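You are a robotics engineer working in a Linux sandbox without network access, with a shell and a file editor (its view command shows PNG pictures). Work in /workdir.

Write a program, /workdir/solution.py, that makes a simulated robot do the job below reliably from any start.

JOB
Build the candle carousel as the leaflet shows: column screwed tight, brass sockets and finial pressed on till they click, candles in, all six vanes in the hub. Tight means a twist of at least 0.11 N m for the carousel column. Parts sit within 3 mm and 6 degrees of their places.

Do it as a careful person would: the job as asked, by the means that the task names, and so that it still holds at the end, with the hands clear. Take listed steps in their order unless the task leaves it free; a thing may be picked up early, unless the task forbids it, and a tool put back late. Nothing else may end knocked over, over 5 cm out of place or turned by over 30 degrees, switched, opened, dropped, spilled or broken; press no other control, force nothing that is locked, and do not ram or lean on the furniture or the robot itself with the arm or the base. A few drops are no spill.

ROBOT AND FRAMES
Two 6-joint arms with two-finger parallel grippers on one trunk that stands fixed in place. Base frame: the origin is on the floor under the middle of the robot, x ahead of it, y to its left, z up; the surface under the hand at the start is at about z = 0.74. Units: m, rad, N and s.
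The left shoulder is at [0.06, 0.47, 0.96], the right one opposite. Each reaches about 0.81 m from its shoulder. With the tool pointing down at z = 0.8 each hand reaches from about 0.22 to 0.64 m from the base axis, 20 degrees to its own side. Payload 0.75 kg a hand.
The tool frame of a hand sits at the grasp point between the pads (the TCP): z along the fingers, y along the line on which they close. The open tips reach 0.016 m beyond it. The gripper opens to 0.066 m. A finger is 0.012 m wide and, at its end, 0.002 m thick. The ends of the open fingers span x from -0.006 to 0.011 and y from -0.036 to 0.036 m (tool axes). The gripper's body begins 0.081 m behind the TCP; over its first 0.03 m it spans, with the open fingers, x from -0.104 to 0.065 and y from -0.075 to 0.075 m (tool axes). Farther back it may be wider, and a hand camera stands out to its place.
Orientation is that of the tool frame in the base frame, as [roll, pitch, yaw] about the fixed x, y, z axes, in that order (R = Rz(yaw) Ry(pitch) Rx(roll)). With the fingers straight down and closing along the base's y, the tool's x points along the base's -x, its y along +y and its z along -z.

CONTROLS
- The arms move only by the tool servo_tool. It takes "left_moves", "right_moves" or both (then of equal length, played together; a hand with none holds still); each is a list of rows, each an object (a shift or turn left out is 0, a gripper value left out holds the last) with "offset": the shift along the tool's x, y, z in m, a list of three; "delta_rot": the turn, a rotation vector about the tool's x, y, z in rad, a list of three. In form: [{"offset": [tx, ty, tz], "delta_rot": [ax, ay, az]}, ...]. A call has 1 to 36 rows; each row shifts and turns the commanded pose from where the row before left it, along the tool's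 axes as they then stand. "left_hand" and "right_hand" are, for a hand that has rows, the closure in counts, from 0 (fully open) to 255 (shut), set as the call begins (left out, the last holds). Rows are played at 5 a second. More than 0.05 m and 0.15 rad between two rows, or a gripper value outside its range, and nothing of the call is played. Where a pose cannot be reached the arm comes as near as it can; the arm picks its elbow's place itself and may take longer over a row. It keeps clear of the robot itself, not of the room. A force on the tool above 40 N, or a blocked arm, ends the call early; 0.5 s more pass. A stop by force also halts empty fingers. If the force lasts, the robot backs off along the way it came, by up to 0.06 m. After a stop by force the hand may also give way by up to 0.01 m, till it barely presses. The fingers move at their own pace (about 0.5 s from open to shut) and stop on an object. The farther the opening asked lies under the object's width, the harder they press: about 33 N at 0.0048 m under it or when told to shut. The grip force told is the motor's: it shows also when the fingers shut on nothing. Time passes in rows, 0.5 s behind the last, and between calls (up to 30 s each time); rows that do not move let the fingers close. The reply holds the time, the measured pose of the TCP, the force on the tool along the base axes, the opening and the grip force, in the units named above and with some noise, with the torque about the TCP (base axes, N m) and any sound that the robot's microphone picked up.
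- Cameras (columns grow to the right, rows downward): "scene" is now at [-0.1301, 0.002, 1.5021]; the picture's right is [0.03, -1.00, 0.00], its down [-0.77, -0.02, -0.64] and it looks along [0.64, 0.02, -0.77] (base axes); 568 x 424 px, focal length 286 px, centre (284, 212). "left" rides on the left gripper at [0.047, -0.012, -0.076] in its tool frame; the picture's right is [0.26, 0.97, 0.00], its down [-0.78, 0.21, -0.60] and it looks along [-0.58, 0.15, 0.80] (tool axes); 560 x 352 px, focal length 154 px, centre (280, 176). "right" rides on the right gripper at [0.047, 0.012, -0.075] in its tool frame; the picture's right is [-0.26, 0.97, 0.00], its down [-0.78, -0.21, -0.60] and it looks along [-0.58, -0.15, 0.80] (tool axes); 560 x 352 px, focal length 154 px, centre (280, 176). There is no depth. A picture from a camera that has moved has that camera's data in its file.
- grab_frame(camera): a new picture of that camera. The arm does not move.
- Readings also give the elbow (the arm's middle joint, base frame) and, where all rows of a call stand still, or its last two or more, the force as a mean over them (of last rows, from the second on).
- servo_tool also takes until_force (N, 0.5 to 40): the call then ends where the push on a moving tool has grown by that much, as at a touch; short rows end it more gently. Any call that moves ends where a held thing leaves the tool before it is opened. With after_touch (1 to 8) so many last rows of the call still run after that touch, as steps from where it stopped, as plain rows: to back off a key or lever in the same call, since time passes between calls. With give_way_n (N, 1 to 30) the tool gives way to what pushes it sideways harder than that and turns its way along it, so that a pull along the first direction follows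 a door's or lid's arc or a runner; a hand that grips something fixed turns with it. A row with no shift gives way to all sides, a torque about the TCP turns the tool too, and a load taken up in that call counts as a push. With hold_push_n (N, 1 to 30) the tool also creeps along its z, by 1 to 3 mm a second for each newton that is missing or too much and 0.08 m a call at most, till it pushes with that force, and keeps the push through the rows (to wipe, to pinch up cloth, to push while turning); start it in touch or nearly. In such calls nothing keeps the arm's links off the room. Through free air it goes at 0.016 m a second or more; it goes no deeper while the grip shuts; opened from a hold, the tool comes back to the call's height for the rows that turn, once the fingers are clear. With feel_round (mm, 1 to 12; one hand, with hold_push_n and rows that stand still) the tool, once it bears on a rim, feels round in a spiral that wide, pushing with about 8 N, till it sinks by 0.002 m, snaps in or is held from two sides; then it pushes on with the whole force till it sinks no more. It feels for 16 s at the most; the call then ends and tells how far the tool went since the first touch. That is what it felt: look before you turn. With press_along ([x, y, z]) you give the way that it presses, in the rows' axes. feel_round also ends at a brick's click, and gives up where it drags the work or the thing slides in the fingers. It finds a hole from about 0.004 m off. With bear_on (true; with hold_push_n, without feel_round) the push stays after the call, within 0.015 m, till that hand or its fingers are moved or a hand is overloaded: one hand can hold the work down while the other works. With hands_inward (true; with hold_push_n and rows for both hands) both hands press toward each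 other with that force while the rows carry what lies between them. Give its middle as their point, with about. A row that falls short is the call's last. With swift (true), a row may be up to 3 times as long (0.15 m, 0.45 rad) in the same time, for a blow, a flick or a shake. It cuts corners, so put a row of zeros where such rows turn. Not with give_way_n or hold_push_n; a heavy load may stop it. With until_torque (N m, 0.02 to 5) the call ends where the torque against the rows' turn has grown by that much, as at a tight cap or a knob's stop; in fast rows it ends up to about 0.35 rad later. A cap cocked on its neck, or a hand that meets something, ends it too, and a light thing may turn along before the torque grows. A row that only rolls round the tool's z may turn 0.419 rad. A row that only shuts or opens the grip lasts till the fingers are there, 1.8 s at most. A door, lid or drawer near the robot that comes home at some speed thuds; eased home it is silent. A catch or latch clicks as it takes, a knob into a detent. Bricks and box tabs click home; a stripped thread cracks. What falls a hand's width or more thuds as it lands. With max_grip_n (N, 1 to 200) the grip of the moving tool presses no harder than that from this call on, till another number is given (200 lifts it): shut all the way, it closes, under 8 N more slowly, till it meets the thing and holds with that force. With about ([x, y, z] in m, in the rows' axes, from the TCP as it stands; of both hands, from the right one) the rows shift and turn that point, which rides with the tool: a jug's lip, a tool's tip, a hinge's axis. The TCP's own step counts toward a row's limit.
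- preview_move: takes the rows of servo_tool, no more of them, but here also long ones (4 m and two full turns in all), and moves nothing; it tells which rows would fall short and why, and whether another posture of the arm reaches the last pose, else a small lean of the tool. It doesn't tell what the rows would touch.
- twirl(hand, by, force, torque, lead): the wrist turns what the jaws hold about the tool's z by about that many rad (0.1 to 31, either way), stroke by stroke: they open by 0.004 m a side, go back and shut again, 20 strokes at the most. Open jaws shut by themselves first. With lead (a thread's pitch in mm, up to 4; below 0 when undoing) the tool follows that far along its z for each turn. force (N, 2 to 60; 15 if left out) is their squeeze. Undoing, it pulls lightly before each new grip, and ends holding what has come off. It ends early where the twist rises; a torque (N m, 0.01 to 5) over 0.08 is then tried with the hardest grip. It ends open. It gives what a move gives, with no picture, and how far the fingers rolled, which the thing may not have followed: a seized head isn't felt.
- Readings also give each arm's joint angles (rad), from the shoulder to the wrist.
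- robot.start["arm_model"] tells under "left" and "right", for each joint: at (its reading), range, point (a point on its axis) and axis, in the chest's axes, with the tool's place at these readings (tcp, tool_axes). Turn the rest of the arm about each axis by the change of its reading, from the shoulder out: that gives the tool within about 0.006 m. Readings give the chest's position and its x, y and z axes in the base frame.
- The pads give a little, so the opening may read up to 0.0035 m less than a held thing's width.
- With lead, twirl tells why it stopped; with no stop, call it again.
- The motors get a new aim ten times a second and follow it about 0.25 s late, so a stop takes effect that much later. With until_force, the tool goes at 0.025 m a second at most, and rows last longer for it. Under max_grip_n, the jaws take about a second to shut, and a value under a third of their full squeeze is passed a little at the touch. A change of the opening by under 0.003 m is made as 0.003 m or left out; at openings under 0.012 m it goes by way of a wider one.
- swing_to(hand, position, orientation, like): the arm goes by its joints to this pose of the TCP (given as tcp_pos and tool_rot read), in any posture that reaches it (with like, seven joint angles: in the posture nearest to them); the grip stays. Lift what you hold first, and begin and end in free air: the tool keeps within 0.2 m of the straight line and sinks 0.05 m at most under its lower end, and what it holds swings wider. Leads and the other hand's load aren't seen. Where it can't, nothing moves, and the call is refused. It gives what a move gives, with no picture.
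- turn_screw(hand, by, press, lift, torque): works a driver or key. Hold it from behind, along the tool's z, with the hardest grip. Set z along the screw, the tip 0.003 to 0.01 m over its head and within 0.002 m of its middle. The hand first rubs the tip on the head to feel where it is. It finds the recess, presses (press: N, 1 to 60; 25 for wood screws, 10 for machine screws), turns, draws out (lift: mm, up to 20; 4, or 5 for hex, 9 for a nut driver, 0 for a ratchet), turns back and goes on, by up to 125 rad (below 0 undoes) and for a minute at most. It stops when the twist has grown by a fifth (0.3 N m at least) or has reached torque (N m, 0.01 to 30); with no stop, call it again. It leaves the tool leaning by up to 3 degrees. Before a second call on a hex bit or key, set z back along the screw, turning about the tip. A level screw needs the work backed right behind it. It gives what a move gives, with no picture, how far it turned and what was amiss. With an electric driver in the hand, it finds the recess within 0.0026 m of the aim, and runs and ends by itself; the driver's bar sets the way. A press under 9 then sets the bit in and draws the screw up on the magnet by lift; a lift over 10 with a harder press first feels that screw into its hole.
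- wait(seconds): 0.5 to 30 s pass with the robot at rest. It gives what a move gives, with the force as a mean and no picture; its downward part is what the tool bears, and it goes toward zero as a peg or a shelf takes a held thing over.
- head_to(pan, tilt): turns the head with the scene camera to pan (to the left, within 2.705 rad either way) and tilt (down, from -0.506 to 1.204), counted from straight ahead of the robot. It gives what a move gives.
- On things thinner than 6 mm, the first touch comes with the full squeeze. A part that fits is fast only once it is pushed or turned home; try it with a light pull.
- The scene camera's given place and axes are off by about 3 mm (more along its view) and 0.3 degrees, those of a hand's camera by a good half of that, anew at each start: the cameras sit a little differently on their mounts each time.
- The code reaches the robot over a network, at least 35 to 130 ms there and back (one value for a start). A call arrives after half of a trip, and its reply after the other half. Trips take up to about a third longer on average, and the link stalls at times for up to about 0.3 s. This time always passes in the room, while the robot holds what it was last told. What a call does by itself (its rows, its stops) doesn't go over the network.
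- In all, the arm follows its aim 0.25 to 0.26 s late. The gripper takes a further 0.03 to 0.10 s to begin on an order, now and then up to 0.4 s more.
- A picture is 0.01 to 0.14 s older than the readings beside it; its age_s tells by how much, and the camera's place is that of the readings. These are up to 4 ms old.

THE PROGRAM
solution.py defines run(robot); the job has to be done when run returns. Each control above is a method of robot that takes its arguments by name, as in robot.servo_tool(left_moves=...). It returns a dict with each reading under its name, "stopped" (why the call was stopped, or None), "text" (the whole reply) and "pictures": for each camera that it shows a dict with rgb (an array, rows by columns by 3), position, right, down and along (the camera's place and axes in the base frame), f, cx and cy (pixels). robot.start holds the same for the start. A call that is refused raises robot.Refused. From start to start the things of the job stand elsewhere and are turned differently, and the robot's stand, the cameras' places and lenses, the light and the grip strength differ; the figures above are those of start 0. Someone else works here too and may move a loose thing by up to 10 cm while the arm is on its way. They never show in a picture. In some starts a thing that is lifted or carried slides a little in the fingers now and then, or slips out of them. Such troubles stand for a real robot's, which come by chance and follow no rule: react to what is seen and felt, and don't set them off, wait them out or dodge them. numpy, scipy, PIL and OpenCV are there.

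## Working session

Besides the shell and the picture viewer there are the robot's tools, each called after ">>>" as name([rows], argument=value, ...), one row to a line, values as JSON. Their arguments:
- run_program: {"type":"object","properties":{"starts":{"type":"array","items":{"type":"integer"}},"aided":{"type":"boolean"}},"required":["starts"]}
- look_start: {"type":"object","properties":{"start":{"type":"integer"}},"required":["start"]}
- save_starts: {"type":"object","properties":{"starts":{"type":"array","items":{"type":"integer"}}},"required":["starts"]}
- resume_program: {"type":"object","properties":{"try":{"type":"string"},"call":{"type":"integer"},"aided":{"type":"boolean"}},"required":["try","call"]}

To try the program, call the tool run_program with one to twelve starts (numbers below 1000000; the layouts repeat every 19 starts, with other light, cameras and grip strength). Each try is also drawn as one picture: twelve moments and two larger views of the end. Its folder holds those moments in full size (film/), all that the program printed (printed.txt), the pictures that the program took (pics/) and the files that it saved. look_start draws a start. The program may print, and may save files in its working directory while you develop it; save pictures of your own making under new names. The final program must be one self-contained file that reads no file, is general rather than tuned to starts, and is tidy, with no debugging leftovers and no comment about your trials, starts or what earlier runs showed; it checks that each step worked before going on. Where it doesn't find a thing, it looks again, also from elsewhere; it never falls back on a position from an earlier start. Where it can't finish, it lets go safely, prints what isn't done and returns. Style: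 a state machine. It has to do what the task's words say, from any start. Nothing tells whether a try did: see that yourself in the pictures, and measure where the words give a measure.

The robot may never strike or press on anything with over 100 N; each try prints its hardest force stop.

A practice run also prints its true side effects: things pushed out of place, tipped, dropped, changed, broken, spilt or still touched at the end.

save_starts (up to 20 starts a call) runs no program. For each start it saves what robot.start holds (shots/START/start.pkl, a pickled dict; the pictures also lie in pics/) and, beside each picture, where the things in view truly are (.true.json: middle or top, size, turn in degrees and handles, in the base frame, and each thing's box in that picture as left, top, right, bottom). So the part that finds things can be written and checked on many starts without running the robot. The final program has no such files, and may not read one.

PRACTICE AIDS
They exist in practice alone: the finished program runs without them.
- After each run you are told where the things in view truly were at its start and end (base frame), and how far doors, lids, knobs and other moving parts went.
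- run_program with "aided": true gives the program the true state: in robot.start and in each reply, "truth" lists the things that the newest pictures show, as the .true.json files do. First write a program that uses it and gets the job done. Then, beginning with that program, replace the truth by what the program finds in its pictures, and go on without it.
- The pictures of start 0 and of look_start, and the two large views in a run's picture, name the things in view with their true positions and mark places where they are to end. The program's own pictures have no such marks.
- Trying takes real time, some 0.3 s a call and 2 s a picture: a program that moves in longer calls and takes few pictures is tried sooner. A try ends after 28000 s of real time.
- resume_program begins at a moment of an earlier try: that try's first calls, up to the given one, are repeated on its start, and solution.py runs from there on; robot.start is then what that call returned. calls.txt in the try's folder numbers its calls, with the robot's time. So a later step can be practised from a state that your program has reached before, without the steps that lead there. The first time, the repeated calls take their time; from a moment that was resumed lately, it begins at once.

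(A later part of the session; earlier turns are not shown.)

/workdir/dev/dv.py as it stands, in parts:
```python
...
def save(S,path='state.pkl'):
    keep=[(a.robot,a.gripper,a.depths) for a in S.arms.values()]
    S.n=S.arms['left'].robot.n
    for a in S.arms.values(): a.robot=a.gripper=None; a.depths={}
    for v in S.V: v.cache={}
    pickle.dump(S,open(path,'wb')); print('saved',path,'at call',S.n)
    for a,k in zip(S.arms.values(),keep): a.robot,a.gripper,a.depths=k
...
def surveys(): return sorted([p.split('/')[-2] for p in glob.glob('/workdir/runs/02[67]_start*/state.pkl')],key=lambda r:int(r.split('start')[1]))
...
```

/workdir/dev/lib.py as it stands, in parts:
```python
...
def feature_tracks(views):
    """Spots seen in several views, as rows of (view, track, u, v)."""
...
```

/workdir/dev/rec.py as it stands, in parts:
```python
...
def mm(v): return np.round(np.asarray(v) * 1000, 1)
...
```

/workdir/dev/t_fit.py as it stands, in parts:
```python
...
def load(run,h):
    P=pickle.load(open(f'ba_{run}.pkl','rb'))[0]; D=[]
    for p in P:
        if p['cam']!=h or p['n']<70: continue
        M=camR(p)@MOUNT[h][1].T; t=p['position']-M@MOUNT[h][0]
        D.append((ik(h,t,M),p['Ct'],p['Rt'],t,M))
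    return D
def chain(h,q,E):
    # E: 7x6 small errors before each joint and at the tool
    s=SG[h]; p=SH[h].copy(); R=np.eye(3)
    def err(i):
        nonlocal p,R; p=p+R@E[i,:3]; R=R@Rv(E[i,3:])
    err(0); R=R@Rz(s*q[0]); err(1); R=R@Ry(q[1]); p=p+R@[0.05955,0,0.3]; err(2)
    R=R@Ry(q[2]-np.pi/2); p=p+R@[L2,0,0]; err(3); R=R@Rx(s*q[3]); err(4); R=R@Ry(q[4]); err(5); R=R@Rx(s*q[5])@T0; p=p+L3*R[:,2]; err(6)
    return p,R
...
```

```bash
cd /workdir/dev; cat m6_arm.py m7_way.py s1.py e7.py; cat dv.py
```

```text
# -------------------------------------------------------------------- arms

class Arm:
    """Moves one arm in true joint angles, allowing for reading errors and the joints' play."""

    STIFFNESS = np.array([43.0, 265.0, 227.0, 60.0, 60.0, 10.0])
    SCATTER = np.array([0.7, 3.0, 4.0, 2.0, 2.5, 2.0]) / 1000
    JOINT_SETS = np.array(list(itertools.product((0, 1), repeat=6)))

    def __init__(self, robot, hand, rig, gripper):
        self.robot, self.hand, self.rig, self.gripper = robot, hand, rig, gripper
        self.chain = rig.chain[hand]
        self.play = np.array([[-3, -32, -9, -7, -9, -7], [3, -4, 4, 7, 5, 7]]) / 1000
        self.heading, self.lag = np.zeros(6), np.zeros(6)
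        self.depths, self.sample = {}, robot.start['pictures'][hand]
        self.note(robot.start)
        self.aim, self.goal = read_pose(robot.start, hand), self.q

    def note(self, reply):
        self.reply = reply
        self.readings = read_joints(reply, self.hand)
        self.opening = reply[self.hand + '_gripper_width']
        self.force = np.array(reply.get(self.hand + '_mean force', reply[self.hand + '_ft_force']))
        return reply

    @property
    def T(self):
        return self.chain.correction(self.readings) @ read_pose(self.reply, self.hand)

    @property
    def q(self):
        rough = self.readings + self.chain.offsets(self.readings)
        fine = self.chain.inverse_near(self.T, rough)
        return fine if np.all(abs(fine - rough) < 0.01) else rough

    @property
    def seat(self):
        return self.chain.seat @ pose(self.chain.error[6:9], self.chain.error[9:12])

    def lens(self, picture=None):
        """A view of this hand's camera that knows what the fingers now hide."""
        view = View(self.hand, picture or self.sample, self.readings, round(self.opening / 5e-4) * 5e-4)
        if view.opening not in self.depths:
            self.depths = dict(list(self.depths.items())[-5:])
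            self.depths[view.opening] = self.gripper.finger_depths(view, self.seat)
        view.near = self.depths[view.opening]
        return view

    def look(self):
        view = self.lens(self.robot.grab_frame(camera=self.hand)['pictures'][self.hand])
        view.T, view.tool = self.rig.true_camera(view), self.T
        return view

    def rows(self, aims):
        """Rows that take the commanded pose through these true joint angles."""
        rows = []
        for T in self.chain.forward(aims - self.chain.offsets(aims)):
            start = self.aim
            count = int(max(norm(T[:3, 3] - start[:3, 3]) / 0.048, norm(rotvec(T @ inv(start))) / 0.147)) + 1
            for k in range(count):
                step = inv(self.aim) @ blend(start, T, (k + 1) / count)
                offset, spin = step[:3, 3].round(4), rotvec(step).round(3)
                self.aim = self.aim @ pose(offset, spin)
                rows.append({'offset': offset.tolist(), 'delta_rot': spin.tolist()})
        return rows

    def send(self, rows, opening=None, **options):
        if opening is not None:
            options[self.hand + '_hand'] = int(np.clip(np.interp(opening, [0, 0.0015, 0.066], [255, 252, 0]), 0, 255))
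        for first in range(0, len(rows), 36):
            self.note(self.robot.servo_tool(**{self.hand + '_moves': rows[first:first + 36]}, **options))
            if self.reply['stopped']:
                self.aim, self.goal = read_pose(self.reply, self.hand), self.q
                break
        return self.reply

    def rest(self, count=1, **options):
        return self.send([{'offset': [0, 0, 0]}] * count, **options)

    def follow(self, path, trim=0.0, rest=0, **options):
        """Run along true joint angles through free air, leading each joint by its play."""
        aims, run = [], np.zeros(6)
        for q in path:
            step = q - self.goal
            heading = np.where(abs(step) > 0.0015, np.sign(step), self.heading)
            run = np.where(heading == self.heading, run, 0) + abs(step)
            self.heading, self.goal = heading, q
            self.lag = self.play.mean(0) + 0.45 * heading * np.ptp(self.play, axis=0) + trim
            aims.append(q + self.lag)
        reply = self.send(self.rows(np.array(aims)) + [{'offset': [0, 0, 0]}] * rest, **options)
        lag = aims[-1] - self.q
        if not reply['stopped'] and np.all(abs(lag) < 0.08) and not np.any(trim):
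            for j in np.flatnonzero(run > 0.06):
                edge = int(self.heading[j] > 0)
                self.play[edge, j] += 0.4 * (lag[j] - self.play[edge, j])
        return reply

    def line(self, A, B, step=0.02):
        """True joint angles along the straight way between two poses."""
        count = int(max(norm(B[:3, 3] - A[:3, 3]) / step, norm(rotvec(B @ inv(A))) / 0.12)) + 1
        return self.chain.inverse(np.array([blend(A, B, (k + 1) / count) for k in range(count)]))

    def sweep(self, a, b):
        """True joint angles along the straight way between two postures."""
        fine = a + np.linspace(0, 1, 41)[:, None] * (b - a)
        T = self.chain.forward(fine)
        cost = np.maximum(norm(np.diff(T[:, :3, 3], axis=0)) / 0.04, norm(rotvec(T[1:] @ inv(T[:-1]))) / 0.135)
        cost = np.r_[0, np.cumsum(np.maximum(cost, abs(b - a).max() / 40 / 0.16) + 1e-9)]
        count = int(cost[-1]) + 1
        return a + np.interp(np.arange(1, count + 1) / count * cost[-1], cost, np.linspace(0, 1, 41))[:, None] * (b - a)

    def glide(self, T, step=0.02, **options):
        return self.follow(self.line(self.chain.forward(self.goal), T, step), **options)

    def rates(self, point):
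        """How a point of the tool frame moves and turns with each joint (6 x 6)."""
        T, moved = self.chain.forward(self.q), self.chain.forward(self.q + 1e-6 * np.eye(6))
        return np.c_[apply(moved, point) - apply(T, point), rotvec(moved @ inv(T))].T / 1e-6

    def nudge(self, change, load=0.0, rest=2):
        """Change some joints a little; the others get aims in the middle of their play, which holds them."""
        before, heading = self.q, np.sign(change)
        self.lag = self.play.mean(0) + 0.5 * heading * np.ptp(self.play, axis=0)
        aim = before + change + self.lag + load
        self.send(self.rows(aim[None]) + [{'offset': [0, 0, 0]}] * rest)
        self.goal, self.heading = self.q, heading
        return self.q - before

    def settle(self, T, point=Gripper.TIP, within=(0.0004, 0.0012, 0.015), tries=10):
        """Bring a point of the tool frame onto its mark at T, within (across, up, turn)."""
        weight = 1 / np.repeat(within, (2, 1, 3))
        for attempt in range(tries + 1):
            miss = np.r_[apply(T, point) - apply(self.T, point), rotvec(T @ inv(self.T))] * weight
            if max(norm(miss[:2]), abs(miss[2]), norm(miss[3:])) < 1 or attempt == tries:
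                break
            J = self.rates(point) * weight[:, None] * self.SCATTER
            options = J * self.JOINT_SETS[:, None]
            across = np.swapaxes(options, 1, 2)
            changes = np.linalg.solve(across @ options + 0.003 * np.eye(6), (across @ miss)[..., None])[..., 0]
            cost = norm(changes @ J.T - miss) ** 2 + 0.003 * norm(changes) ** 2 + 0.3 * self.JOINT_SETS @ np.sum(J * J, 0)
            change = (changes * self.JOINT_SETS)[1 + cost[1:].argmin()] * self.SCATTER
            short = change - self.nudge(change)
            for j in np.flatnonzero(change):
                self.play[int(change[j] > 0), j] += 0.4 * np.clip(short[j], -3 * self.SCATTER[j], 3 * self.SCATTER[j])
        self.tries = attempt
        return miss / weight

    def bear(self, T, force=(0, 0, 0), point=Gripper.TIP, steps=2, rest=1, **options):
        """Go on to T with the lag that the joints now have, bearing on a point with a force."""
        q = self.chain.inverse(T)
        rates = (apply(self.chain.forward(q + 1e-5 * np.eye(6)), point) - apply(T, point)) / 1e-5
        before = self.chain.inverse_near(self.aim, self.readings)
        before = before + self.chain.offsets(before)
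        aim = q + self.lag + rates @ np.asarray(force, float) / self.STIFFNESS
        self.goal = q
        aims = before + np.linspace(0, 1, steps + 1)[1:, None] * (aim - before)
        return self.send(self.rows(aims) + [{'offset': [0, 0, 0]}] * rest, **options)

    def resync(self):
        """Make the commanded pose known again, after calls that have shifted it by themselves."""
        q = self.q + self.play.mean(0)
        q = q - self.chain.offsets(q)
        self.aim, self.goal = self.chain.forward(q), self.q
        self.note(self.robot.swing_to(hand=self.hand, position=self.aim[:3, 3].tolist(), like=np.insert(q, 2, 0).tolist(),
                                      orientation=Rotation.from_matrix(self.aim[:3, :3]).as_euler('xyz').tolist()))

# ------------------------------------------------------ routes and lookouts

def strain(chain, q):
    """How awkward postures are; infinite where the arm cannot take them."""
    with np.errstate(invalid='ignore'):
        cost = (np.maximum(0, 0.9 - q[..., 2]) / 0.45) ** 2 + (np.maximum(0, 0.6 - q[..., 4]) / 0.3) ** 2 \
            + (np.maximum(0, q[..., 4] - 1.8) / 0.3) ** 2 + 0.3 * np.maximum(0, abs(q[..., 3]) - 1.2) ** 2 \
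            + (np.maximum(0, q[..., 2] - 2.4) / 0.3) ** 2 + 0.02 * q[..., 5] ** 2
        fine = chain.allowed(q, 0.04) & (q[..., 2] > 0.42) & (q[..., 4] > 0.22) & (abs(q[..., 0]) < 1.9)
    return np.where(fine, cost, np.inf)


def route(arm, space, goal, load, rng, margin=0.022):
    """Postures to pass on a clear way to a goal posture; None if there is none."""
    chain, start = arm.chain, arm.goal
    ends = list(space.gaps(chain, np.array([start, goal]), arm.opening, load))
    leads = np.array([0.55, 0.55, 0.35, 0.12, 0.2, 0.11])

    def lengths(stops):
        return norm(np.diff(stops, axis=0) * leads)

    def slack(stops):
        marks = np.r_[0, np.cumsum(lengths(stops) + 1e-9)]
        along = rng.permutation(np.arange(0.006, marks[-1], 0.012))
        postures = np.array([np.interp(along, marks, joint) for joint in stops.T]).T
        needs = np.minimum(margin, np.minimum(ends[0] + 0.12 * along, ends[1] + 0.12 * (marks[-1] - along)) - 0.003)
        return all(gap >= need for gap, need in zip(space.gaps(chain, postures, arm.opening, load), needs))

    ways = [np.array([start, goal])]
    for size in np.linspace(0.05, 1, 160):
        vias = [q + size * rng.uniform([-.35, -.9, -.1, 0, 0, 0], [.35, -.1, .7, 0, 0, 0]) for q in (start, goal)]
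        vias = [np.clip(q, chain.LOW + 0.15, chain.HIGH - 0.05) for q in vias]
        ways.append(np.array([start] + [vias, vias, vias[:1], vias[1:]][rng.integers(4)] + [goal]))
    return next((way[1:] for way in sorted(ways, key=lambda way: lengths(way).sum()) if slack(way)), None)


def sight(arm, tools, targets):
    """For tool poses, the targets' offsets from the camera and whether it would see them."""
    cameras = tools @ arm.seat
    local = apply(inv(cameras), targets)
    lens = arm.lens()
    pixels = local[..., :2] / np.maximum(local[..., 2:], 1e-3) * lens.f + lens.centre
    inside = np.all(abs(pixels - lens.centre) < lens.centre - 12, -1)
    return targets - cameras[:, None, :3, 3], inside & lens.sees(pixels, local[..., 2])


def lookouts(arm, space, targets, count, rng, lowest, margin=0.03):
    """Postures whose pictures together cover the targets, in a short order."""
    chain, n = arm.chain, 2500
    aims = targets[rng.integers(len(targets), size=n)]
    radial = np.arctan2(*(aims - chain.shoulder)[:, 1::-1].T)
    tools = hand_pose(aims, radial + rng.uniform(-1, 1, n), rng.uniform(0, 0.75, n), rng.uniform(-np.pi, np.pi, n))
    rays = unit(np.c_[rng.uniform(-0.7, 0.7, n), rng.uniform(-0.9, -0.2, n), np.ones(n)]) * rng.uniform(0.17, 0.36, (n, 1))
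    tools = tools @ shift(-apply(arm.seat, rays))
    postures = chain.inverse(tools)
    keep = (strain(chain, postures) < 1.0) & (tools[:, 2, 3] > lowest)
    tools, postures = tools[keep], postures[keep]
    offsets, seen = sight(arm, tools, targets)
    detail = seen * np.maximum(0, -unit(offsets)[..., 2]) ** 2 * (0.2 / np.maximum(norm(offsets), 0.2)) ** 2
    covered, chosen, open_ = np.full(len(targets), 0.15), [], np.ones(len(tools), bool)
    while len(chosen) < count and open_.any():
        best = np.where(open_, np.sum(1 / covered - 1 / (covered + detail), 1), -1).argmax()
        open_[best] = False
        if next(space.gaps(chain, postures[best][None], arm.opening)) >= margin:
            open_ &= norm(tools[:, :3, 3] - tools[best, :3, 3]) > 0.04
            covered += detail[best]
            chosen.append(postures[best])
    order = [arm.goal]
    while chosen:
        order.append(chosen.pop(int(np.argmin(norm((np.array(chosen) - order[-1]) * [3, 3, 2, 1, 1, 1])))))
    return order[1:]
from dv import *
def find_mat(view):
    xs,ys=np.arange(.1,.9,.004),np.arange(-.8,.9,.004)
    P=np.stack(np.broadcast_arrays(xs[:,None],ys[None],.75),-1); px,d=view.project(P)
    c=np.log(sample(cv2.GaussianBlur(view.rgb.astype(np.float32),(0,0),.7),px)+10); r,b=c[...,0]-c[...,1],c[...,2]-c[...,1]
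    g=(np.exp(-((r-.05)/.09)**2-((b+.3)/.17)**2)-np.exp(-((r-.24)/.09)**2-((b+.38)/.17)**2))*view.sees(px,d)
    best=(-9,)
    k=np.stack(np.meshgrid(np.arange(-60,61),np.arange(-115,116),indexing='ij'),-1)*.004
    for yaw in np.radians(np.arange(-8,8.1,1)):
        out=(abs(k@turn(2,yaw)[:2,:2])-MAT_HALF).max(-1)
        K=((out<0)&(out>-.03))*1.-((out>0)&(out<.03)); s=cv2.filter2D(g.astype(np.float32),-1,(K/abs(K).sum()).astype(np.float32),borderType=cv2.BORDER_CONSTANT)
        i,j=np.unravel_index(s.argmax(),s.shape); best=max(best,(s[i,j],xs[i],ys[j],yaw))
    return best
def go(arm,space,q,rng,**k):
    way=route(arm,space,q,None,rng); assert way is not None
    path=[];a=arm.goal
    for b in way: path.append(arm.sweep(a,b)); a=b
    return arm.follow(np.vstack(path),**k)
def parkq(arm): return arm.chain.inverse(hand_pose([0.25,-arm.chain.side*0.66,1.05],-arm.chain.side*0.7,0.1))
def run(robot):
    robot=Recorder(robot); t0=time.time(); S=State(); rig=S.rig=Rig(robot.start); g=Gripper(); arms=S.arms={h:Arm(robot,h,rig,g) for h in HANDS}; rng=np.random.default_rng(0)
    for a in arms.values(): a.resync(); a.follow(a.sweep(a.goal,parkq(a)))
    V=S.V=[View('scene',robot.grab_frame(camera='scene')['pictures']['scene'])]
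    s,x,y,yaw=find_mat(V[0]); mat=Thing('mat',shift(x,y,.75)@turn(2,yaw)); S.mat=mat.T
    px=np.stack(np.meshgrid(np.arange(568),np.arange(424)),-1); V[0].near[V[0].on_level(px,.74)[...,0]<x-.23]=0
    things=[Thing('leaflet',shift(.16,v,-.01),mat) for v in (-.15,.15)]+[Thing('other kit',np.eye(4),mat),Thing('trunk',np.eye(4))]+[Thing('candle',T,mat) for T in RACK_PLACES['candle']]
    space=Space(g,mat,things)
    for a in arms.values():
        side=-a.chain.side
        P=apply(mat.T,np.array([(u,side*v,0) for u in np.arange(-.21,.26,.03) for v in np.arange(-.12,.6 if side>0 else .48,.03)]))
        for q in lookouts(a,space,P,14,rng,.87):
            go(a,space,q,rng,rest=2); V.append(a.look())
        go(a,space,parkq(a),rng)
    print('survey',time.time()-t0); t0=time.time(); S.X,n=rig.calibrate(V); print('cal',time.time()-t0,n,rig.residual)
    for a in arms.values(): a.goal=a.q
    save(S)
def survey_poses(arm,rng):
    s=-arm.chain.side; out=[]
    for x,y,z,az,lean,roll in ((0.30,0.42,0.95,0.0,0.05,0),(0.42,0.42,0.93,0.2,0.1,-0.3),(0.50,0.36,0.94,0,0.25,0.1),(0.50,0.25,0.97,-0.9,0.35,-0.5),(0.44,0.14,0.92,-0.3,0.6,0.6),(0.45,0.06,0.99,-0.8,0.3,0.9),(0.40,0.02,0.91,-1.2,0.5,0.2),(0.36,0.1,0.95,-0.7,0.0,0.7),(0.27,0.08,0.94,-0.2,0.1,0.2),(0.33,0.2,0.90,-0.7,0.6,-0.8),(0.42,0.3,0.91,-1.2,0.5,-0.3),(0.36,0.33,1.0,0.1,0.45,-0.9)):
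        q=arm.chain.inverse(hand_pose([x,s*y,z],s*az,lean,-s*roll))
        if arm.chain.allowed(q) and q[4]>0.2: out.append(q)
        else: print('skip',x,y,q)
    return out
def park(arm): arm.follow(arm.sweep(arm.goal,arm.chain.inverse(hand_pose([0.25,-arm.chain.side*0.66,1.05],-arm.chain.side*0.7,0.1))))
def run(robot):
    robot=Recorder(robot); t0=time.time(); rig=Rig(robot.start); g=Gripper(); arms={h:Arm(robot,h,rig,g) for h in HANDS}; print('setup',time.time()-t0)
    for a in arms.values(): a.resync(); park(a)
    V=[View('scene',robot.grab_frame(camera='scene')['pictures']['scene'])]; V[0].near[285:]=0
    for a in arms.values():
        for q in survey_poses(a,None):
            a.follow(a.sweep(a.goal,q),rest=2); V.append(a.look()); print(a.hand,mm(a.T[:3,3]-a.chain.forward(q)[:3,3]),mm(a.play).ravel())
        park(a)
    t0=time.time(); X,n=rig.calibrate(V); print('cal',time.time()-t0,n,rig.residual,rig.errors())
    for a in arms.values(): a.robot=a.gripper=None; a.goal=a.q
    pickle.dump((rig,arms,V,X,robot.n),open('state.pkl','wb')); print('calls',robot.n)
"""dev helpers"""
import sys; sys.path.insert(0,'/workdir/dev')
from lib import *
import lib, pickle, time, os, json
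from sheet import sheet
from rp import calls
exec(open('/workdir/dev/rec.py').read())
class State: pass
class Replay:
    class Refused(Exception): pass
    def __init__(s,run): s.C=calls(run); s.start=s.C[0][2]; s.n=0
    def __getattr__(s,name):
        def call(**k):
            s.n+=1; n,kk,r=s.C[s.n]; assert n==name,(n,name); return r
        return call
def save(S,path='state.pkl'):
    keep=[(a.robot,a.gripper,a.depths) for a in S.arms.values()]
    S.n=S.arms['left'].robot.n
    for a in S.arms.values(): a.robot=a.gripper=None; a.depths={}
    for v in S.V: v.cache={}
    pickle.dump(S,open(path,'wb')); print('saved',path,'at call',S.n)
    for a,k in zip(S.arms.values(),keep): a.robot,a.gripper,a.depths=k
def load(robot,path):
    S=pickle.load(open(path if path[0]=='/' else '/workdir/runs/'+path,'rb')); g=Gripper()
    if robot is not None: robot=Recorder(robot,S.n)
    for a in S.arms.values(): a.robot,a.gripper=robot,g
    return robot,S
def draw(view,items,scale=3,centre=None,size=60):
    """overlay of (shape,T) on a crop"""
    c=view.project(apply(items[0][1],items[0][0].middle) if centre is None else centre)[0]
    M=np.array([[scale,0,scale*(size-c[0])],[0,scale,scale*(size-c[1])]],float)
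    im=cv2.warpAffine(view.rgb,M,(int(2*size*scale),)*2,flags=cv2.INTER_CUBIC)
    for k,(sh,T) in enumerate(items):
        X,px,*_=seen_edges(sh,T,view,[o for j,o in enumerate(items) if j!=k],most=300)
        for p in px@M[:,:2].T+M[:,2]: cv2.circle(im,tuple(np.rint(p*16).astype(int)),10,[(0,255,255),(255,0,255),(0,255,0),(80,80,255)][k%4],-1,cv2.LINE_AA,4)
    return im
def ypr(T): return deg(Rotation.from_matrix(T[:3,:3]).as_euler('ZYX'))
def show(T): return f'{mm(T[:3,3])} ypr{ypr(T)}'
def truth(run,n=0):
    return json.load(open(f'/workdir/shots/{run}/pics/000_scene.true.json'))['things']
def travel(arm,T,height=0.93,**k):
    cur=arm.chain.forward(arm.goal); up=cur.copy(); up[2,3]=max(cur[2,3],height); over=T.copy(); over[2,3]=max(T[2,3],height)
    path=np.vstack([arm.line(cur,up),arm.sweep(arm.chain.inverse(up),arm.chain.inverse(over)),arm.line(over,T)])
    assert np.all(arm.chain.allowed(path)),path
    return arm.follow(path,**k)
def azimuth(arm,p): d=np.asarray(p)-arm.chain.shoulder; return np.arctan2(d[1],d[0])
PAD=np.array([0.003,0,0.012])
FLAT=np.diag([.01**-2,.01**-2,.002**-2,.01**-2,.01**-2,.1**-2])
def pick(S,arm,name,T,G,width,squeeze=None,back=0.03,tag=''):
    """T part pose, G grasp pose in the part's frame"""
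    sh=SHAPES[name]; W=T@G
    travel(arm,W@shift(0,0,-0.06),rest=2,opening=min(0.066,width+0.03)); v1=arm.look()
    arm.glide(W@shift(0,0,-0.03),rest=2); v2=arm.look()
    f=refine(sh,T,[v1,v2]+[v for v in S.V if v.camera==arm.hand],stiffness=FLAT if name in('socket','candle','hub') else None); print('refit',show(f.T),f.score); T2=f.T
    if name in('socket','candle'): T2=shift(T2[:3,3]-T[:3,3])@T
    W=T2@G
    print('miss',mm(arm.arrive(W@shift(0,0,-back),W,0.001)))
    v3=arm.look()
    arm.rest(5,opening=0,**({'max_grip_n':squeeze} if squeeze else {})); print('width',arm.opening,arm.reply[arm.hand+'_grip_force'])
    H=inv(arm.T)@T2
    arm.glide(shift(0,0,0.04)@W,rest=2); v4=arm.look()
    f=refine(sh,arm.T@H,[v4],spread=(0.002,0.05)); print('held',show(H),'->',show(inv(arm.T)@f.T),f.score)
    ims=[draw(v1,[(sh,T2)]),draw(v2,[(sh,T2)]),draw(v3,[(sh,T2)]),draw(v4,[(sh,f.T)])]
    sheet(ims,4,f'pick{tag}.png')
    return H,inv(arm.T)@f.T
def status(arm,H,goal,tag=''):
    P=arm.T@H; print(tag,'n',arm.robot.n,'off',mm(P[:3,3]-goal[:3,3]),'tilt',deg(rotvec(P@inv(goal))),'F',arm.force,'w',arm.opening)
def raised(arm,T,height):
    for inward in (0,.01,.02,.04,.06,.1):
        U=T.copy(); dz=max(0,height-T[2,3]); U[2,3]+=dz; U[:2,3]+=unit((arm.chain.shoulder-T[:3,3])[:2])*inward
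        q=arm.chain.inverse(U)
        if arm.chain.allowed(q) and q[2]>0.45: return U
    return T
def travel(arm,T,height=0.93,**k):
    cur=arm.chain.forward(arm.goal); up=raised(arm,cur,height); over=raised(arm,T,height)
    path=np.vstack([arm.line(cur,up),arm.sweep(arm.chain.inverse(up),arm.chain.inverse(over)),arm.line(over,T)])
    assert np.all(arm.chain.allowed(path)),path
    return arm.follow(path,**k)
class Fake:
    """kinematics only"""
    class Refused(Exception): pass
        S=pickle.load(open('/workdir/runs/'+path,'rb')); s.arms=S.arms; s.pic=calls('010_start6')[0][2]['pictures']
        s.start=dict(S.arms['left'].reply); s.r={}; s.T={}
        for h,a in S.arms.items(): s.r.update({k:v for k,v in a.reply.items() if k.startswith(h)}); s.T[h]=a.aim
        s.r.update(t=0,text='',stopped=None,pictures={})
    def put(s,h):
        c=s.arms[h].chain; q=c.inverse(s.T[h]); assert np.all(np.isfinite(q)) and np.all(q>c.LOW-.06) and np.all(q<c.HIGH+.06),q
        s.r.update({h+'_tcp_pos':s.T[h][:3,3].tolist(),h+'_tool_rot':Rotation.from_matrix(s.T[h][:3,:3]).as_euler('xyz').tolist(),h+'_joint angles':np.insert(q,2,0).tolist()})
    def servo_tool(s,**k):
        for h in HANDS:
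            for row in k.get(h+'_moves',[]): s.T[h]=s.T[h]@pose(row.get('offset',[0,0,0]),row.get('delta_rot',[0,0,0])); s.put(h)
        return dict(s.r)
    def swing_to(s,hand,position,orientation,like=None):
        s.T[hand]=pose(position,Rotation.from_euler('xyz',orientation).as_rotvec()); s.put(hand); return dict(s.r)
    def grab_frame(s,camera):
        p=dict(s.pic[camera]); p['rgb']=p['rgb']*0
        if camera!='scene':
            C=s.T[camera]@s.arms[camera].chain.seat; p.update(position=C[:3,3],right=C[:3,0],down=C[:3,1],along=C[:3,2])
        return {'pictures':{camera:p}}
    def __getattr__(s,name): return lambda **k: dict(s.r)
def where(r,*names):
    for t in r.get('truth',[]) or []:
        if any(n in t['name'] for n in names): print('   truth',t['name'],t['centre'],'yaw',t['yaw'],'tilt',t['tilt'])
def peck(arm,W,p,touch,off=(0,0),tag=''):
    """W: seated tool pose; p: part's mouth in the tool frame; returns height reached"""
    U=shift(off[0],off[1],touch)@W; mark=apply(W,p)
    def at(): return apply(arm.T,p)-mark
    way=arm.rates(p)[:3,1]; way=way/way[2]
    if at()[2]<touch+.001: d=np.zeros(6); d[1]=(touch+.003-at()[2])/arm.rates(p)[2,1]; arm.nudge(d)
    arm.settle(shift(way*.0025)@U,p,(0.0004,0.0012,0.015)); o=[at()]; n=arm.tries
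    for k in range(2):
        d=np.zeros(6); d[1]=(touch-.002-.001*k-at()[2])/arm.rates(p)[2,1]; arm.nudge(d); o.append(at())
    print(tag,'aim',mm(off),'n',n,*[mm(x) for x in o],'F',arm.force)
    return o[-1][2]
import glob
def surveys(): return sorted([p.split('/')[-2] for p in glob.glob('/workdir/runs/02[67]_start*/state.pkl')],key=lambda r:int(r.split('start')[1]))
def true_things(run): return truth(int(run.split('start')[1]))
```

```bash
cd /workdir/dev; ls -t | head -8; cat t_cal2.py; echo ----; cat t_ortho.py; echo ----; cat t_mat.py; cat rp.py rec.py; ls ../runs | tail -40; du -sh ../runs; df -h /workdir | tail -1
```

```text
lib.py
t_mat.py
dv.py
__pycache__
mon.sh
s1.py
m3_shape.py
m6_arm.py
from old import *
import old
for run in ('005_start1','005_start14'):
    start,V=oldviews(run); sub=V[:1]+V[1::3]
    rows=feature_tracks(sub)
    cam=rows[:,0].astype(int); hand=cam>0
    for fs,k1 in ((1,0),(0.99,0),(0.995,0),(1.005,0),(1.01,0),(1,0.002),(1,-0.002)):
        r=rows.copy(); x=(r[hand,2:]-[279.5,175.5])/153.8; x=x/fs*(1+k1*(x**2).sum(1,keepdims=True)); r[hand,2:]=x*153.8+[279.5,175.5]
        old.feature_tracks=lambda v:r
        for v in V: v.T=v.read
        rig=Rig(start); X,n=rig.calibrate(sub); print(run,fs,k1,n,rig.residual.round(4),rig.chain['left'].error[6:9],rig.chain['right'].error[6:9])
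----
from dv import *
ims=[]
for run in sys.argv[1:]:
    _,S=load(None,run+'/state.pkl')
    xs=np.arange(.80,.2,-.0015); ys=np.arange(.72,-.6,-.0015)
    P=np.stack(np.broadcast_arrays(xs[:,None],ys[None],.748),-1)
    cols=[];W=[]
    for v in S.V[1:]:
        px,d=v.project(P); ok=v.sees(px,d); c=sample(v.rgb.astype(np.float32),px)
        r=P-v.eye; res=(abs(r[...,2])/norm(r))*(norm(r)/d**3)*v.f**2*1e-6
        c[~ok|(res<.08)|(abs(r[...,2])/norm(r)<.45)]=np.nan; cols.append(c)
    cols=np.array(cols); med=np.nan_to_num(np.nanmedian(cols,0)); n=np.isfinite(cols[...,0]).sum(0)
    ims+=[med.astype(np.uint8),cv2.applyColorMap((n*20).clip(0,255).astype(np.uint8),cv2.COLORMAP_JET)[...,::-1]]
sheet(ims,2,'/workdir/v/a.png')
----
from dv import *
out={}
for run in surveys():
    _,S=load(None,run+'/state.pkl'); V=S.V[1:]
    f=refine(SHAPES['mat'],S.mat,V,reach=(12,9,7,5,4,3,2,1.5,1.2),spread=(.02,.05)); g=refine(SHAPES['racks'],f.T,V); M=f.T
    tr=true_things(run); ft=[t for t in tr if 'foot' in t['name']][0]; F=refine(SHAPES['foot'],shift(*ft['centre'][:2],.751)@turn(2,np.radians(ft['yaw'])),V,reach=(6,4,3,2,1.5))
    print(run,show(f.T),round(f.score,2),'racks',mm(g.T[:3,3]-f.T[:3,3]),round(g.score,2),'foot err',mm(F.T[:3,3]-[*ft['centre'][:2],.751]),round(F.score,2))
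    grid=lambda us,vs,z: np.array([(u,v,z) for u in us for v in vs])
    P={'green':apply(M,grid(np.arange(-.15,.15,.01),np.arange(-.29,.14,.01),0)),
       'table':apply(M,np.vstack([grid(np.arange(-.18,.05,.01),np.arange(.41,.6,.01),-.01),grid((-.18,.18),np.arange(-.4,.4,.01),-.01)])),
       'wood':apply(M,np.vstack([grid((-.14,-.13,.015,.025),np.arange(.18,.31,.01),.014),grid(np.arange(-.12,.12,.01),(-.32,-.34),.016)])),
       'dark':apply(F.T,grid(np.arange(-.05,.05,.007),np.arange(-.05,.05,.007),.018)),
       'red':np.vstack([apply(M@T,grid((0,),(0,),z)) for T in RACK_PLACES['candle'] for z in np.arange(.02,.06,.004)])}
    B=[];C=[];W=[];D=[]
    for t in tr:
        if 'socket' in t['name'] and t['tilt']==0:
            s=refine(SHAPES['socket'],shift(t['centre'][0],t['centre'][1],t['centre'][2]-.0125),V,stiffness=FLAT); B.append(apply(s.T,np.vstack([ring(.006,z,6) for z in (.009,.014,.02)])))
        if 'vane' in t['name'] and t['tilt']==3:
            T=min((M@T for T in RACK_PLACES['vane']),key=lambda T:norm(apply(T,[.05,0,0])-t['centre'])); C.append(apply(T,grid(np.arange(.06,.095,.004),(0,),.006))); W.append(apply(T,grid(np.arange(.0,.036,.004),(0,),.006)))
        if 'hub' in t['name']: D.append(t['centre']+ring(.012,0,10))
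    for n,l in (('brass',B),('cream',C),('bar',W),('hub',D)):
        if l: P[n]=np.vstack(l)
    for v in V:
        im=np.log(cv2.GaussianBlur(v.rgb.astype(np.float32),(0,0),.7)+12); im=np.dstack([im[...,1],im[...,0]-im[...,1],im[...,2]-im[...,1]]); c={}
        for n,p in P.items():
            px,d=v.project(p); ok=v.sees(px,d)&(norm(p-v.eye)<.4); c[n]=sample(im,px[ok])
        if len(c['green'])<150: continue
        m=np.median(c['green'],0); out.setdefault('matabs',[]).append(m[None])
        for n in c: out.setdefault(n,[]).append(c[n]-m)
out={n:np.vstack(c) for n,c in out.items()}; pickle.dump(out,open('/tmp/col.pkl','wb'))
for n,c in out.items(): print(n,len(c),np.median(c,0).round(2),((np.percentile(c,84,0)-np.percentile(c,16,0))/2).round(2))
im=np.zeros((500,1200,3),np.uint8)+255; cols=dict(green=(0,160,0),table=(0,200,255),wood=(0,100,255),dark=(0,0,0),red=(0,0,255),brass=(255,0,255),cream=(255,100,0),bar=(200,200,0),hub=(120,120,120))
for n,col in cols.items():
    c=out[n][np.random.default_rng(0).integers(len(out[n]),size=900)]
    for g,r,b in c:
        cv2.circle(im,(int(60+r*380),int(80-b*300)),1,col,-1); cv2.circle(im,(int(660+r*380),int(110-g*170)),1,col,-1)
cv2.imwrite('/workdir/v/a.png',im)
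"""dev: load recorded calls"""
import pickle, cv2, numpy as np
def calls(run):
    out=[]
    with open(f'/workdir/runs/{run}/calls.pkl','rb') as f:
        while True:
            try: n,k,r=pickle.load(f)
            except EOFError: break
            if isinstance(r,dict):
                for p in r.get('pictures',{}).values():
                    if p['rgb'].ndim<3: p['rgb']=cv2.imdecode(p['rgb'],cv2.IMREAD_COLOR)
            out.append((n,k,r))
    return out

import pickle, time, os, sys
np.set_printoptions(suppress=True, precision=4, linewidth=190)
class Recorder:
    """dev only: counts and logs calls"""
    def __init__(s, robot, n=0):
        s.robot, s.start, s.n, s.Refused = robot, robot.start, n, robot.Refused
        s.f = open('calls.pkl', 'ab'); s.last = robot.start
        if not n: pickle.dump(('start', {}, robot.start), s.f)
    def __getattr__(s, name):
        def call(**k):
            s.n += 1
            try: r = getattr(s.robot, name)(**k)
            except s.Refused as e:
                print('REFUSED', s.n, name, e); pickle.dump((name, k, e.args), s.f); raise
            light = dict(r); light['pictures'] = {c: {**p, 'rgb': cv2.imencode('.png', np.ascontiguousarray(p['rgb']), [cv2.IMWRITE_PNG_COMPRESSION, 1])[1]} for c, p in r.get('pictures', {}).items()}
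            pickle.dump((name, k, light), s.f); s.f.flush()
            if 'left_tcp_pos' in r:
                s.last = r
                extra = [l for l in r['text'].split('\n') if l and not l.startswith(('left', 'right', 'chest', 'head', 't:'))]
                if extra: print(f'   [{s.n} {name} t={r["t"]}]', ' | '.join(extra))
            return r
        return call
def mm(v): return np.round(np.asarray(v) * 1000, 1)
def deg(v): return np.round(np.degrees(v), 1)
003_start0
004_start15
005_start1
005_start14
006_start1
007_start12
008_start12
009_start9
010_start0
010_start1
010_start4
010_start6
011_start6
012_start6
013_start6
014_start6
015_start6
016_start6
017_start6
018_start6
019_start6
020_start6
021_start6
022_start6
023_start6
024_start6
025_start6
026_start1
026_start18
026_start3
026_start4
026_start7
026_start9
027_start0
027_start10
027_start12
027_start13
027_start2
027_start5
027_start8
1.7G	../runs
/dev/vda        252G  3.3G   78G   4% /
```

```bash
cd /workdir/dev; cat t_err.py | head -60; cat t_fit.py | head -60; python3 -c "
import json
d=json.load(open('/workdir/shots/3/pics/000_scene.true.json'))
for t in d['things']: print(t)
"
```

```text
from ba import *
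run=sys.argv[1]
P=pickle.load(open(f'ba_{run}.pkl','rb'))[0]
P2=[p for p in pics(run) if p['tag']=='cal' or p['cam']=='scene']
for p,p2 in list(zip(P,P2))[1::3]:
    h=p['cam']; t,M=pose_of(p2['r'],h); D=p['Rt']@camR(p).T; tt=p['Ct']+D@(t-p['position']); A=Rz(az_to(h,t-0.2*M[:,2]))
    print(h,p['n'],'q',np.round(q_of(p2['r'],h),2),'dtcp(arm)',np.round(A.T@(tt-t)*1000,1),'rot(arm)',np.round(np.degrees(A.T@rv(D)),1),'rot(tool)',np.round(np.degrees(M.T@rv(D)),1))
from ba import *
from scipy.optimize import least_squares
def load(run,h):
    P=pickle.load(open(f'ba_{run}.pkl','rb'))[0]; D=[]
    for p in P:
        if p['cam']!=h or p['n']<70: continue
        M=camR(p)@MOUNT[h][1].T; t=p['position']-M@MOUNT[h][0]
        D.append((ik(h,t,M),p['Ct'],p['Rt'],t,M))
    return D
def chain(h,q,E):
    # E: 7x6 small errors before each joint and at the tool
    s=SG[h]; p=SH[h].copy(); R=np.eye(3)
    def err(i):
        nonlocal p,R; p=p+R@E[i,:3]; R=R@Rv(E[i,3:])
    err(0); R=R@Rz(s*q[0]); err(1); R=R@Ry(q[1]); p=p+R@[0.05955,0,0.3]; err(2)
    R=R@Ry(q[2]-np.pi/2); p=p+R@[L2,0,0]; err(3); R=R@Rx(s*q[3]); err(4); R=R@Ry(q[4]); err(5); R=R@Rx(s*q[5])@T0; p=p+L3*R[:,2]; err(6)
    return p,R
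def fit(h,D,names):
    sizes={'off':6,'mount':6,'base':6,'grav':3,'gain':6,'full':42,'wrot':3,'scale':1,'sin':12,'arot':3}
    def model(x,d):
        q=d[0].copy(); E=np.zeros((7,6)); k=0; W=np.zeros(3); Aa=np.zeros(3); sc=1
        for n in names:
            v=x[k:k+sizes[n]]; k+=sizes[n]; q0=d[0]
            if n=='off': q+=v
            if n=='gain': q+=v*q0
            if n=='sin': q+=v[:6]*np.sin(q0)+v[6:]*np.cos(q0)
            if n=='mount': E[6]+=v
            if n=='base': E[0]+=v
            if n=='full': E+=v.reshape(7,6)
            if n=='wrot': W=v
            if n=='arot': Aa=v
            if n=='scale': sc=1+v[0]
            if n=='grav':
                w=d[3]-0.2*d[4][:,2]; u=Rz(SG[h]*q0[0])[:,0]
                q[1]+=v[0]*((d[3]-SH[h])@u); q[2]+=v[1]*np.sin(q0[1]+q0[2]); q[4]+=v[2]*(d[4][:,2]@u)
        p,R=chain(h,q,E); R=Rv(W)@Rv(Rz(SG[h]*q0[0])@Aa)@R
        return SH[h]+sc*(p+R@MOUNT[h][0]-SH[h]),R@MOUNT[h][1]
    def res(x):
        o=[]
        for d in D:
            C,R=model(x,d); o.append(np.r_[(C-d[1])*1000,np.degrees(rv(R@d[2].T))*4])
        return np.r_[np.ravel(o),x*5]
    x=least_squares(res,np.zeros(sum(sizes[n] for n in names)),loss='soft_l1').x
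    r=res(x)[:-len(x)].reshape(-1,6)
    print(h,names,'rms mm',r[:,:3].std(0).round(2),'mean',r.mean(0).round(1),'deg',(r[:,3:].std(0)/4).round(2))
    k=0
    for n in names:
        if n!='full': print('    ',n,x[k:k+sizes[n]].round(4))
        else: print(x[k:k+42].reshape(7,6).round(4))
        k+=sizes[n]
    return x,r
if __name__=='__main__':
  for h in SH:
    D=load(sys.argv[1],h); print(len(D))
    for names in (['off'],['off','mount','base','scale'],['off','mount','base','scale','grav'],['off','mount','base','scale','gain'],['wrot','arot','off','mount']): fit(h,D,names)
{'name': 'carousel foot', 'centre': [0.548, 0.017, 0.766], 'size': [0.17, 0.17, 0.03], 'yaw': -89.0, 'tilt': 0, 'foot_top_z': [0.751, 0.781], 'box': [264, 188, 310, 224]}
{'name': 'chime candle', 'centre': [0.392, -0.315, 0.79], 'size': [0.013, 0.013, 0.079], 'yaw': -89.0, 'tilt': 0, 'foot_top_z': [0.751, 0.83], 'box': [384, 230, 392, 243]}
{'name': 'chime candle', 'centre': [0.462, -0.314, 0.79], 'size': [0.013, 0.013, 0.079], 'yaw': -89.0, 'tilt': 0, 'foot_top_z': [0.751, 0.83], 'box': [379, 213, 387, 226]}
{'name': 'chime candle', 'centre': [0.532, -0.313, 0.79], 'size': [0.013, 0.013, 0.079], 'yaw': -89.0, 'tilt': 0, 'foot_top_z': [0.751, 0.83], 'box': [375, 198, 383, 211]}
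{'name': 'chime candle', 'centre': [0.602, -0.312, 0.79], 'size': [0.013, 0.013, 0.079], 'yaw': -89.0, 'tilt': 0, 'foot_top_z': [0.751, 0.83], 'box': [372, 186, 377, 197]}
{'name': 'fan hub', 'centre': [0.41, -0.368, 0.761], 'size': [0.048, 0.055, 0.02], 'yaw': 177.0, 'tilt': 0, 'foot_top_z': [0.751, 0.771], 'box': [391, 231, 410, 246]}
{'name': 'fan vane', 'centre': [0.335, 0.435, 0.748], 'size': [0.108, 0.034, 0.03], 'yaw': -126.0, 'tilt': 13, 'foot_top_z': [0.723, 0.773], 'box': [146, 240, 172, 265]}
{'name': 'fan vane', 'centre': [0.405, 0.261, 0.764], 'size': [0.108, 0.034, 0.03], 'yaw': 1.0, 'tilt': 3, 'foot_top_z': [0.746, 0.782], 'box': [209, 220, 222, 247]}
{'name': 'fan vane', 'centre': [0.406, 0.185, 0.764], 'size': [0.108, 0.034, 0.03], 'yaw': 1.0, 'tilt': 3, 'foot_top_z': [0.746, 0.782], 'box': [232, 220, 243, 248]}
{'name': 'fan vane', 'centre': [0.546, 0.379, 0.753], 'size': [0.108, 0.034, 0.03], 'yaw': -64.0, 'tilt': 17, 'foot_top_z': [0.731, 0.775], 'box': [176, 196, 206, 212]}
{'name': 'fan vane', 'centre': [0.56, 0.263, 0.764], 'size': [0.108, 0.034, 0.03], 'yaw': 1.0, 'tilt': 3, 'foot_top_z': [0.746, 0.782], 'box': [218, 189, 225, 211]}
{'name': 'fan vane', 'centre': [0.561, 0.188, 0.764], 'size': [0.108, 0.034, 0.03], 'yaw': 1.0, 'tilt': 3, 'foot_top_z': [0.746, 0.782], 'box': [238, 189, 248, 212]}
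{'name': 'carousel column', 'centre': [0.592, -0.177, 0.764], 'size': [0.03, 0.03, 0.181], 'yaw': 3.0, 'tilt': 91, 'foot_top_z': [0.746, 0.783], 'box': [314, 194, 361, 203]}
{'name': 'candle socket', 'centre': [0.394, -0.19, 0.763], 'size': [0.03, 0.03, 0.025], 'yaw': -93.0, 'tilt': 0, 'foot_top_z': [0.751, 0.776], 'box': [343, 236, 352, 245]}
{'name': 'candle socket', 'centre': [0.323, -0.214, 0.755], 'size': [0.03, 0.03, 0.025], 'yaw': -133.0, 'tilt': 68, 'foot_top_z': [0.733, 0.777], 'box': [353, 256, 362, 266]}
{'name': 'candle socket', 'centre': [0.543, -0.353, 0.763], 'size': [0.03, 0.03, 0.025], 'yaw': -78.0, 'tilt': 0, 'foot_top_z': [0.751, 0.776], 'box': [383, 204, 391, 213]}
```

```bash
cd /workdir/dev; cat > t_cal3.py <<'EOF'
from dv import *
import lib
for run in surveys():
    _,S=load(None,run+'/state.pkl'); V=S.V
    p=f'/tmp/rows_{run}.npy'
    if not os.path.exists(p): np.save(p,feature_tracks(V))
    rows=np.load(p); cam=rows[:,0].astype(int); names=np.array([v.camera for v in V])[cam]
    sets=[set(names[rows[:,1]==k]) for k in range(int(rows[:,1].max())+1)]
    both=sum({'left','right'}<=s for s in sets); sc=sum('scene' in s for s in sets)
    print(run,len(V),'tracks',len(sets),'both',both,'scene',sc,'res',S.rig.residual.round(3),'\n   L',mm(S.rig.chain['left'].error),'\n   R',mm(S.rig.chain['right'].error),'\n   H',mm(S.rig.head_error))
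EOF
python3 t_cal3.py
```

```text
027_start0 29 tracks 477 both 185 scene 67 res 0.172 
   L [-12.2  -0.2  -6.9  57.8 -21.8 -40.    0.5  -2.4  -0.2   1.2  -0.2   0.    0.7  -1.8   0.3] 
   R [  1.5   0.2   0.4 -29.7   1.3   5.7  -0.    0.9   1.2  -0.9  -1.5  -1.1  -0.8   1.5  -1.5] 
   H [ 1.5  0.4 -0.1 -1.5  4.8  5.7]
026_start1 29 tracks 521 both 193 scene 74 res 0.195 
   L [ -5.7   1.5  -5.6  49.  -22.8 -11.9   1.2  -2.3  -1.1   0.4  -0.7  -0.8   2.4   0.5   2.1] 
   R [ 14.3   9.8  -5.9 -81.1  13.8 -41.9  -1.3  -1.9  -1.2   0.7   0.1   0.1  -6.2  -1.6  -2. ] 
   H [ 1.   0.7 -2.3 -0.5  3.4  4.9]
027_start2 29 tracks 514 both 203 scene 54 res 0.182 
   L [-8.6 -3.7 -9.5 30.  -5.6 51.7 -0.3 -0.3 -0.4 -1.8 -0.5 -0.8  0.8  1.8 -1.8] 
   R [ 13.6  -4.6  -0.4 -41.5 -26.8  25.2  -1.6   0.5   0.1  -2.5  -2.5  -1.3   1.6  -2.1   0.1] 
   H [-0.4 -1.6 -0.3  5.1 -1.1 -0.9]
026_start3 29 tracks 393 both 125 scene 35 res 0.179 
   L [  3.6  -3.4   2.4 -22.3 -43.3  49.4  -1.   -1.6   2.3  -0.1   0.1  -0.1  -1.1   1.   -5.1] 
   R [-15.6  -1.   -2.2  51.8 -49.7  62.9  -1.7   1.1   0.4  -1.9   0.8   1.5  -0.6  -5.1   0.1] 
   H [-0.5 -1.3  0.4  3.8 -1.5 -1.4]
026_start4 29 tracks 553 both 156 scene 41 res 0.196 
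   L [  6.   -7.4   6.2   5.4  -0.9 -23.1   0.2  -1.5  -1.2  -1.3   3.    2.4  -0.    3.9   0.3] 
   R [ -5.4   0.2  -1.5  -9.   44.3 -32.7  -0.5  -0.6  -0.   -0.4  -0.6  -0.7   0.1  -1.3  -3.1] 
   H [ 2.1  0.7 -0.6 -1.9  6.7  1.8]
027_start5 29 tracks 392 both 161 scene 31 res 0.21 
   L [  6.7   8.1  -1.1 -26.6  27.7 -23.9  -1.9  -0.7  -0.5  -0.5   1.4   1.7  -4.4  -3.6   0.6] 
   R [  4.6   2.1   4.6 -10.9  18.6  14.9  -0.    1.2  -0.   -3.2  -1.9  -1.3  -0.6   1.5  -3.7] 
   H [-1.   1.   0.5 -3.5 -2.9 -1.9]
026_start7 29 tracks 349 both 177 scene 21 res 0.189 
   L [-35.4  -0.5  -5.9  71.1  -3.1   5.2  -0.6  -0.8  -0.5   1.9  -0.7  -0.5  -0.2  -2.7  -1.3] 
   R [ -0.2   1.4 -12.6  16.  -23.1 -24.2  -0.8  -0.6   0.6   0.1  -2.5  -1.8   2.1  -5.3  -0. ] 
   H [-1.6 -1.1 -1.2  3.6 -5.1 -0.7]
027_start8 29 tracks 395 both 116 scene 43 res 0.211 
   L [ -1.6  -2.5   3.5  15.1  10.  -38.5  -1.   -1.1   0.    0.2  -3.5  -2.   -0.5   0.7  -0.6] 
   R [ 15.    2.    4.4 -58.3  15.3 -26.8  -0.7  -1.2   2.4  -0.3   2.9   2.   -1.9  -1.9  -2.1] 
   H [-0.1  0.5 -1.4 -1.6 -0.3 -0.1]
026_start9 29 tracks 342 both 164 scene 37 res 0.174 
   L [ 11.2   1.8  -7.7  -9.2 -28.  -51.9  -2.   -1.5  -2.7  -1.   -0.9   0.3  -0.2  -2.8   2.8] 
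   R [ -4.6  -3.2   3.1 -11.5  -1.7  40.1   1.5   0.   -1.7   2.1  -0.4  -0.2   1.1  -1.2  -1.1] 
   H [-1.3 -1.2  2.1  3.  -3.8  2. ]
027_start10 29 tracks 480 both 238 scene 54 res 0.199 
   L [-23.9   0.7  -1.4  60.2   1.3 -13.8  -1.   -1.6  -1.3  -0.8   0.3   0.6   2.1  -1.8   3. ] 
   R [ 12.4   5.4  -6.4 -31.9  -5.5   3.1   1.1   0.3   1.6  -3.4   3.2   2.2  -0.6   0.5  -0.2] 
   H [-0.4 -0.7  0.2  1.9 -1.2 -0.2]
027_start12 29 tracks 534 both 187 scene 60 res 0.181 
   L [-12.   -2.5   5.1  28.2  29.4  -1.1   0.9   0.2  -1.5  -0.7  -0.5  -0.6   1.1  -0.4  -1.1] 
   R [ 12.    0.4   3.  -24.4   5.7 -15.1  -1.2   0.8   1.2  -0.9  -1.   -0.7   2.1  -1.3   0.5] 
   H [ 0.6  2.4  1.9 -7.8  2.  -0.8]
027_start13 29 tracks 392 both 82 scene 25 res 0.196 
   L [-18.3   6.9  -1.2  39.1  13.9  44.9   0.9  -1.8   0.5   0.1   1.3   0.4  -0.1   1.2  -2. ] 
   R [-20.2  -5.5  13.5  63.1  -3.7 -41.9  -0.1   0.6  -0.2  -0.5  -1.   -1.1   0.3  -2.8   1.2] 
   H [-2.1  0.   0.4 -0.2 -6.4 -1.8]
026_start18 29 tracks 534 both 159 scene 97 res 0.181 
   L [  1.8   4.9  -8.6 -23.6  40.7  10.8   0.5  -1.    1.4  -6.2  -0.1  -0.4  -0.6  -6.    0.7] 
   R [ 23.    0.6  -0.6 -47.  -11.3  18.3  -1.7   0.5  -0.5  -0.1   0.1   0.7   0.6  -0.7   0.9] 
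   H [-1.1 -0.7 -1.7  2.6 -3.1 -5.1]
```

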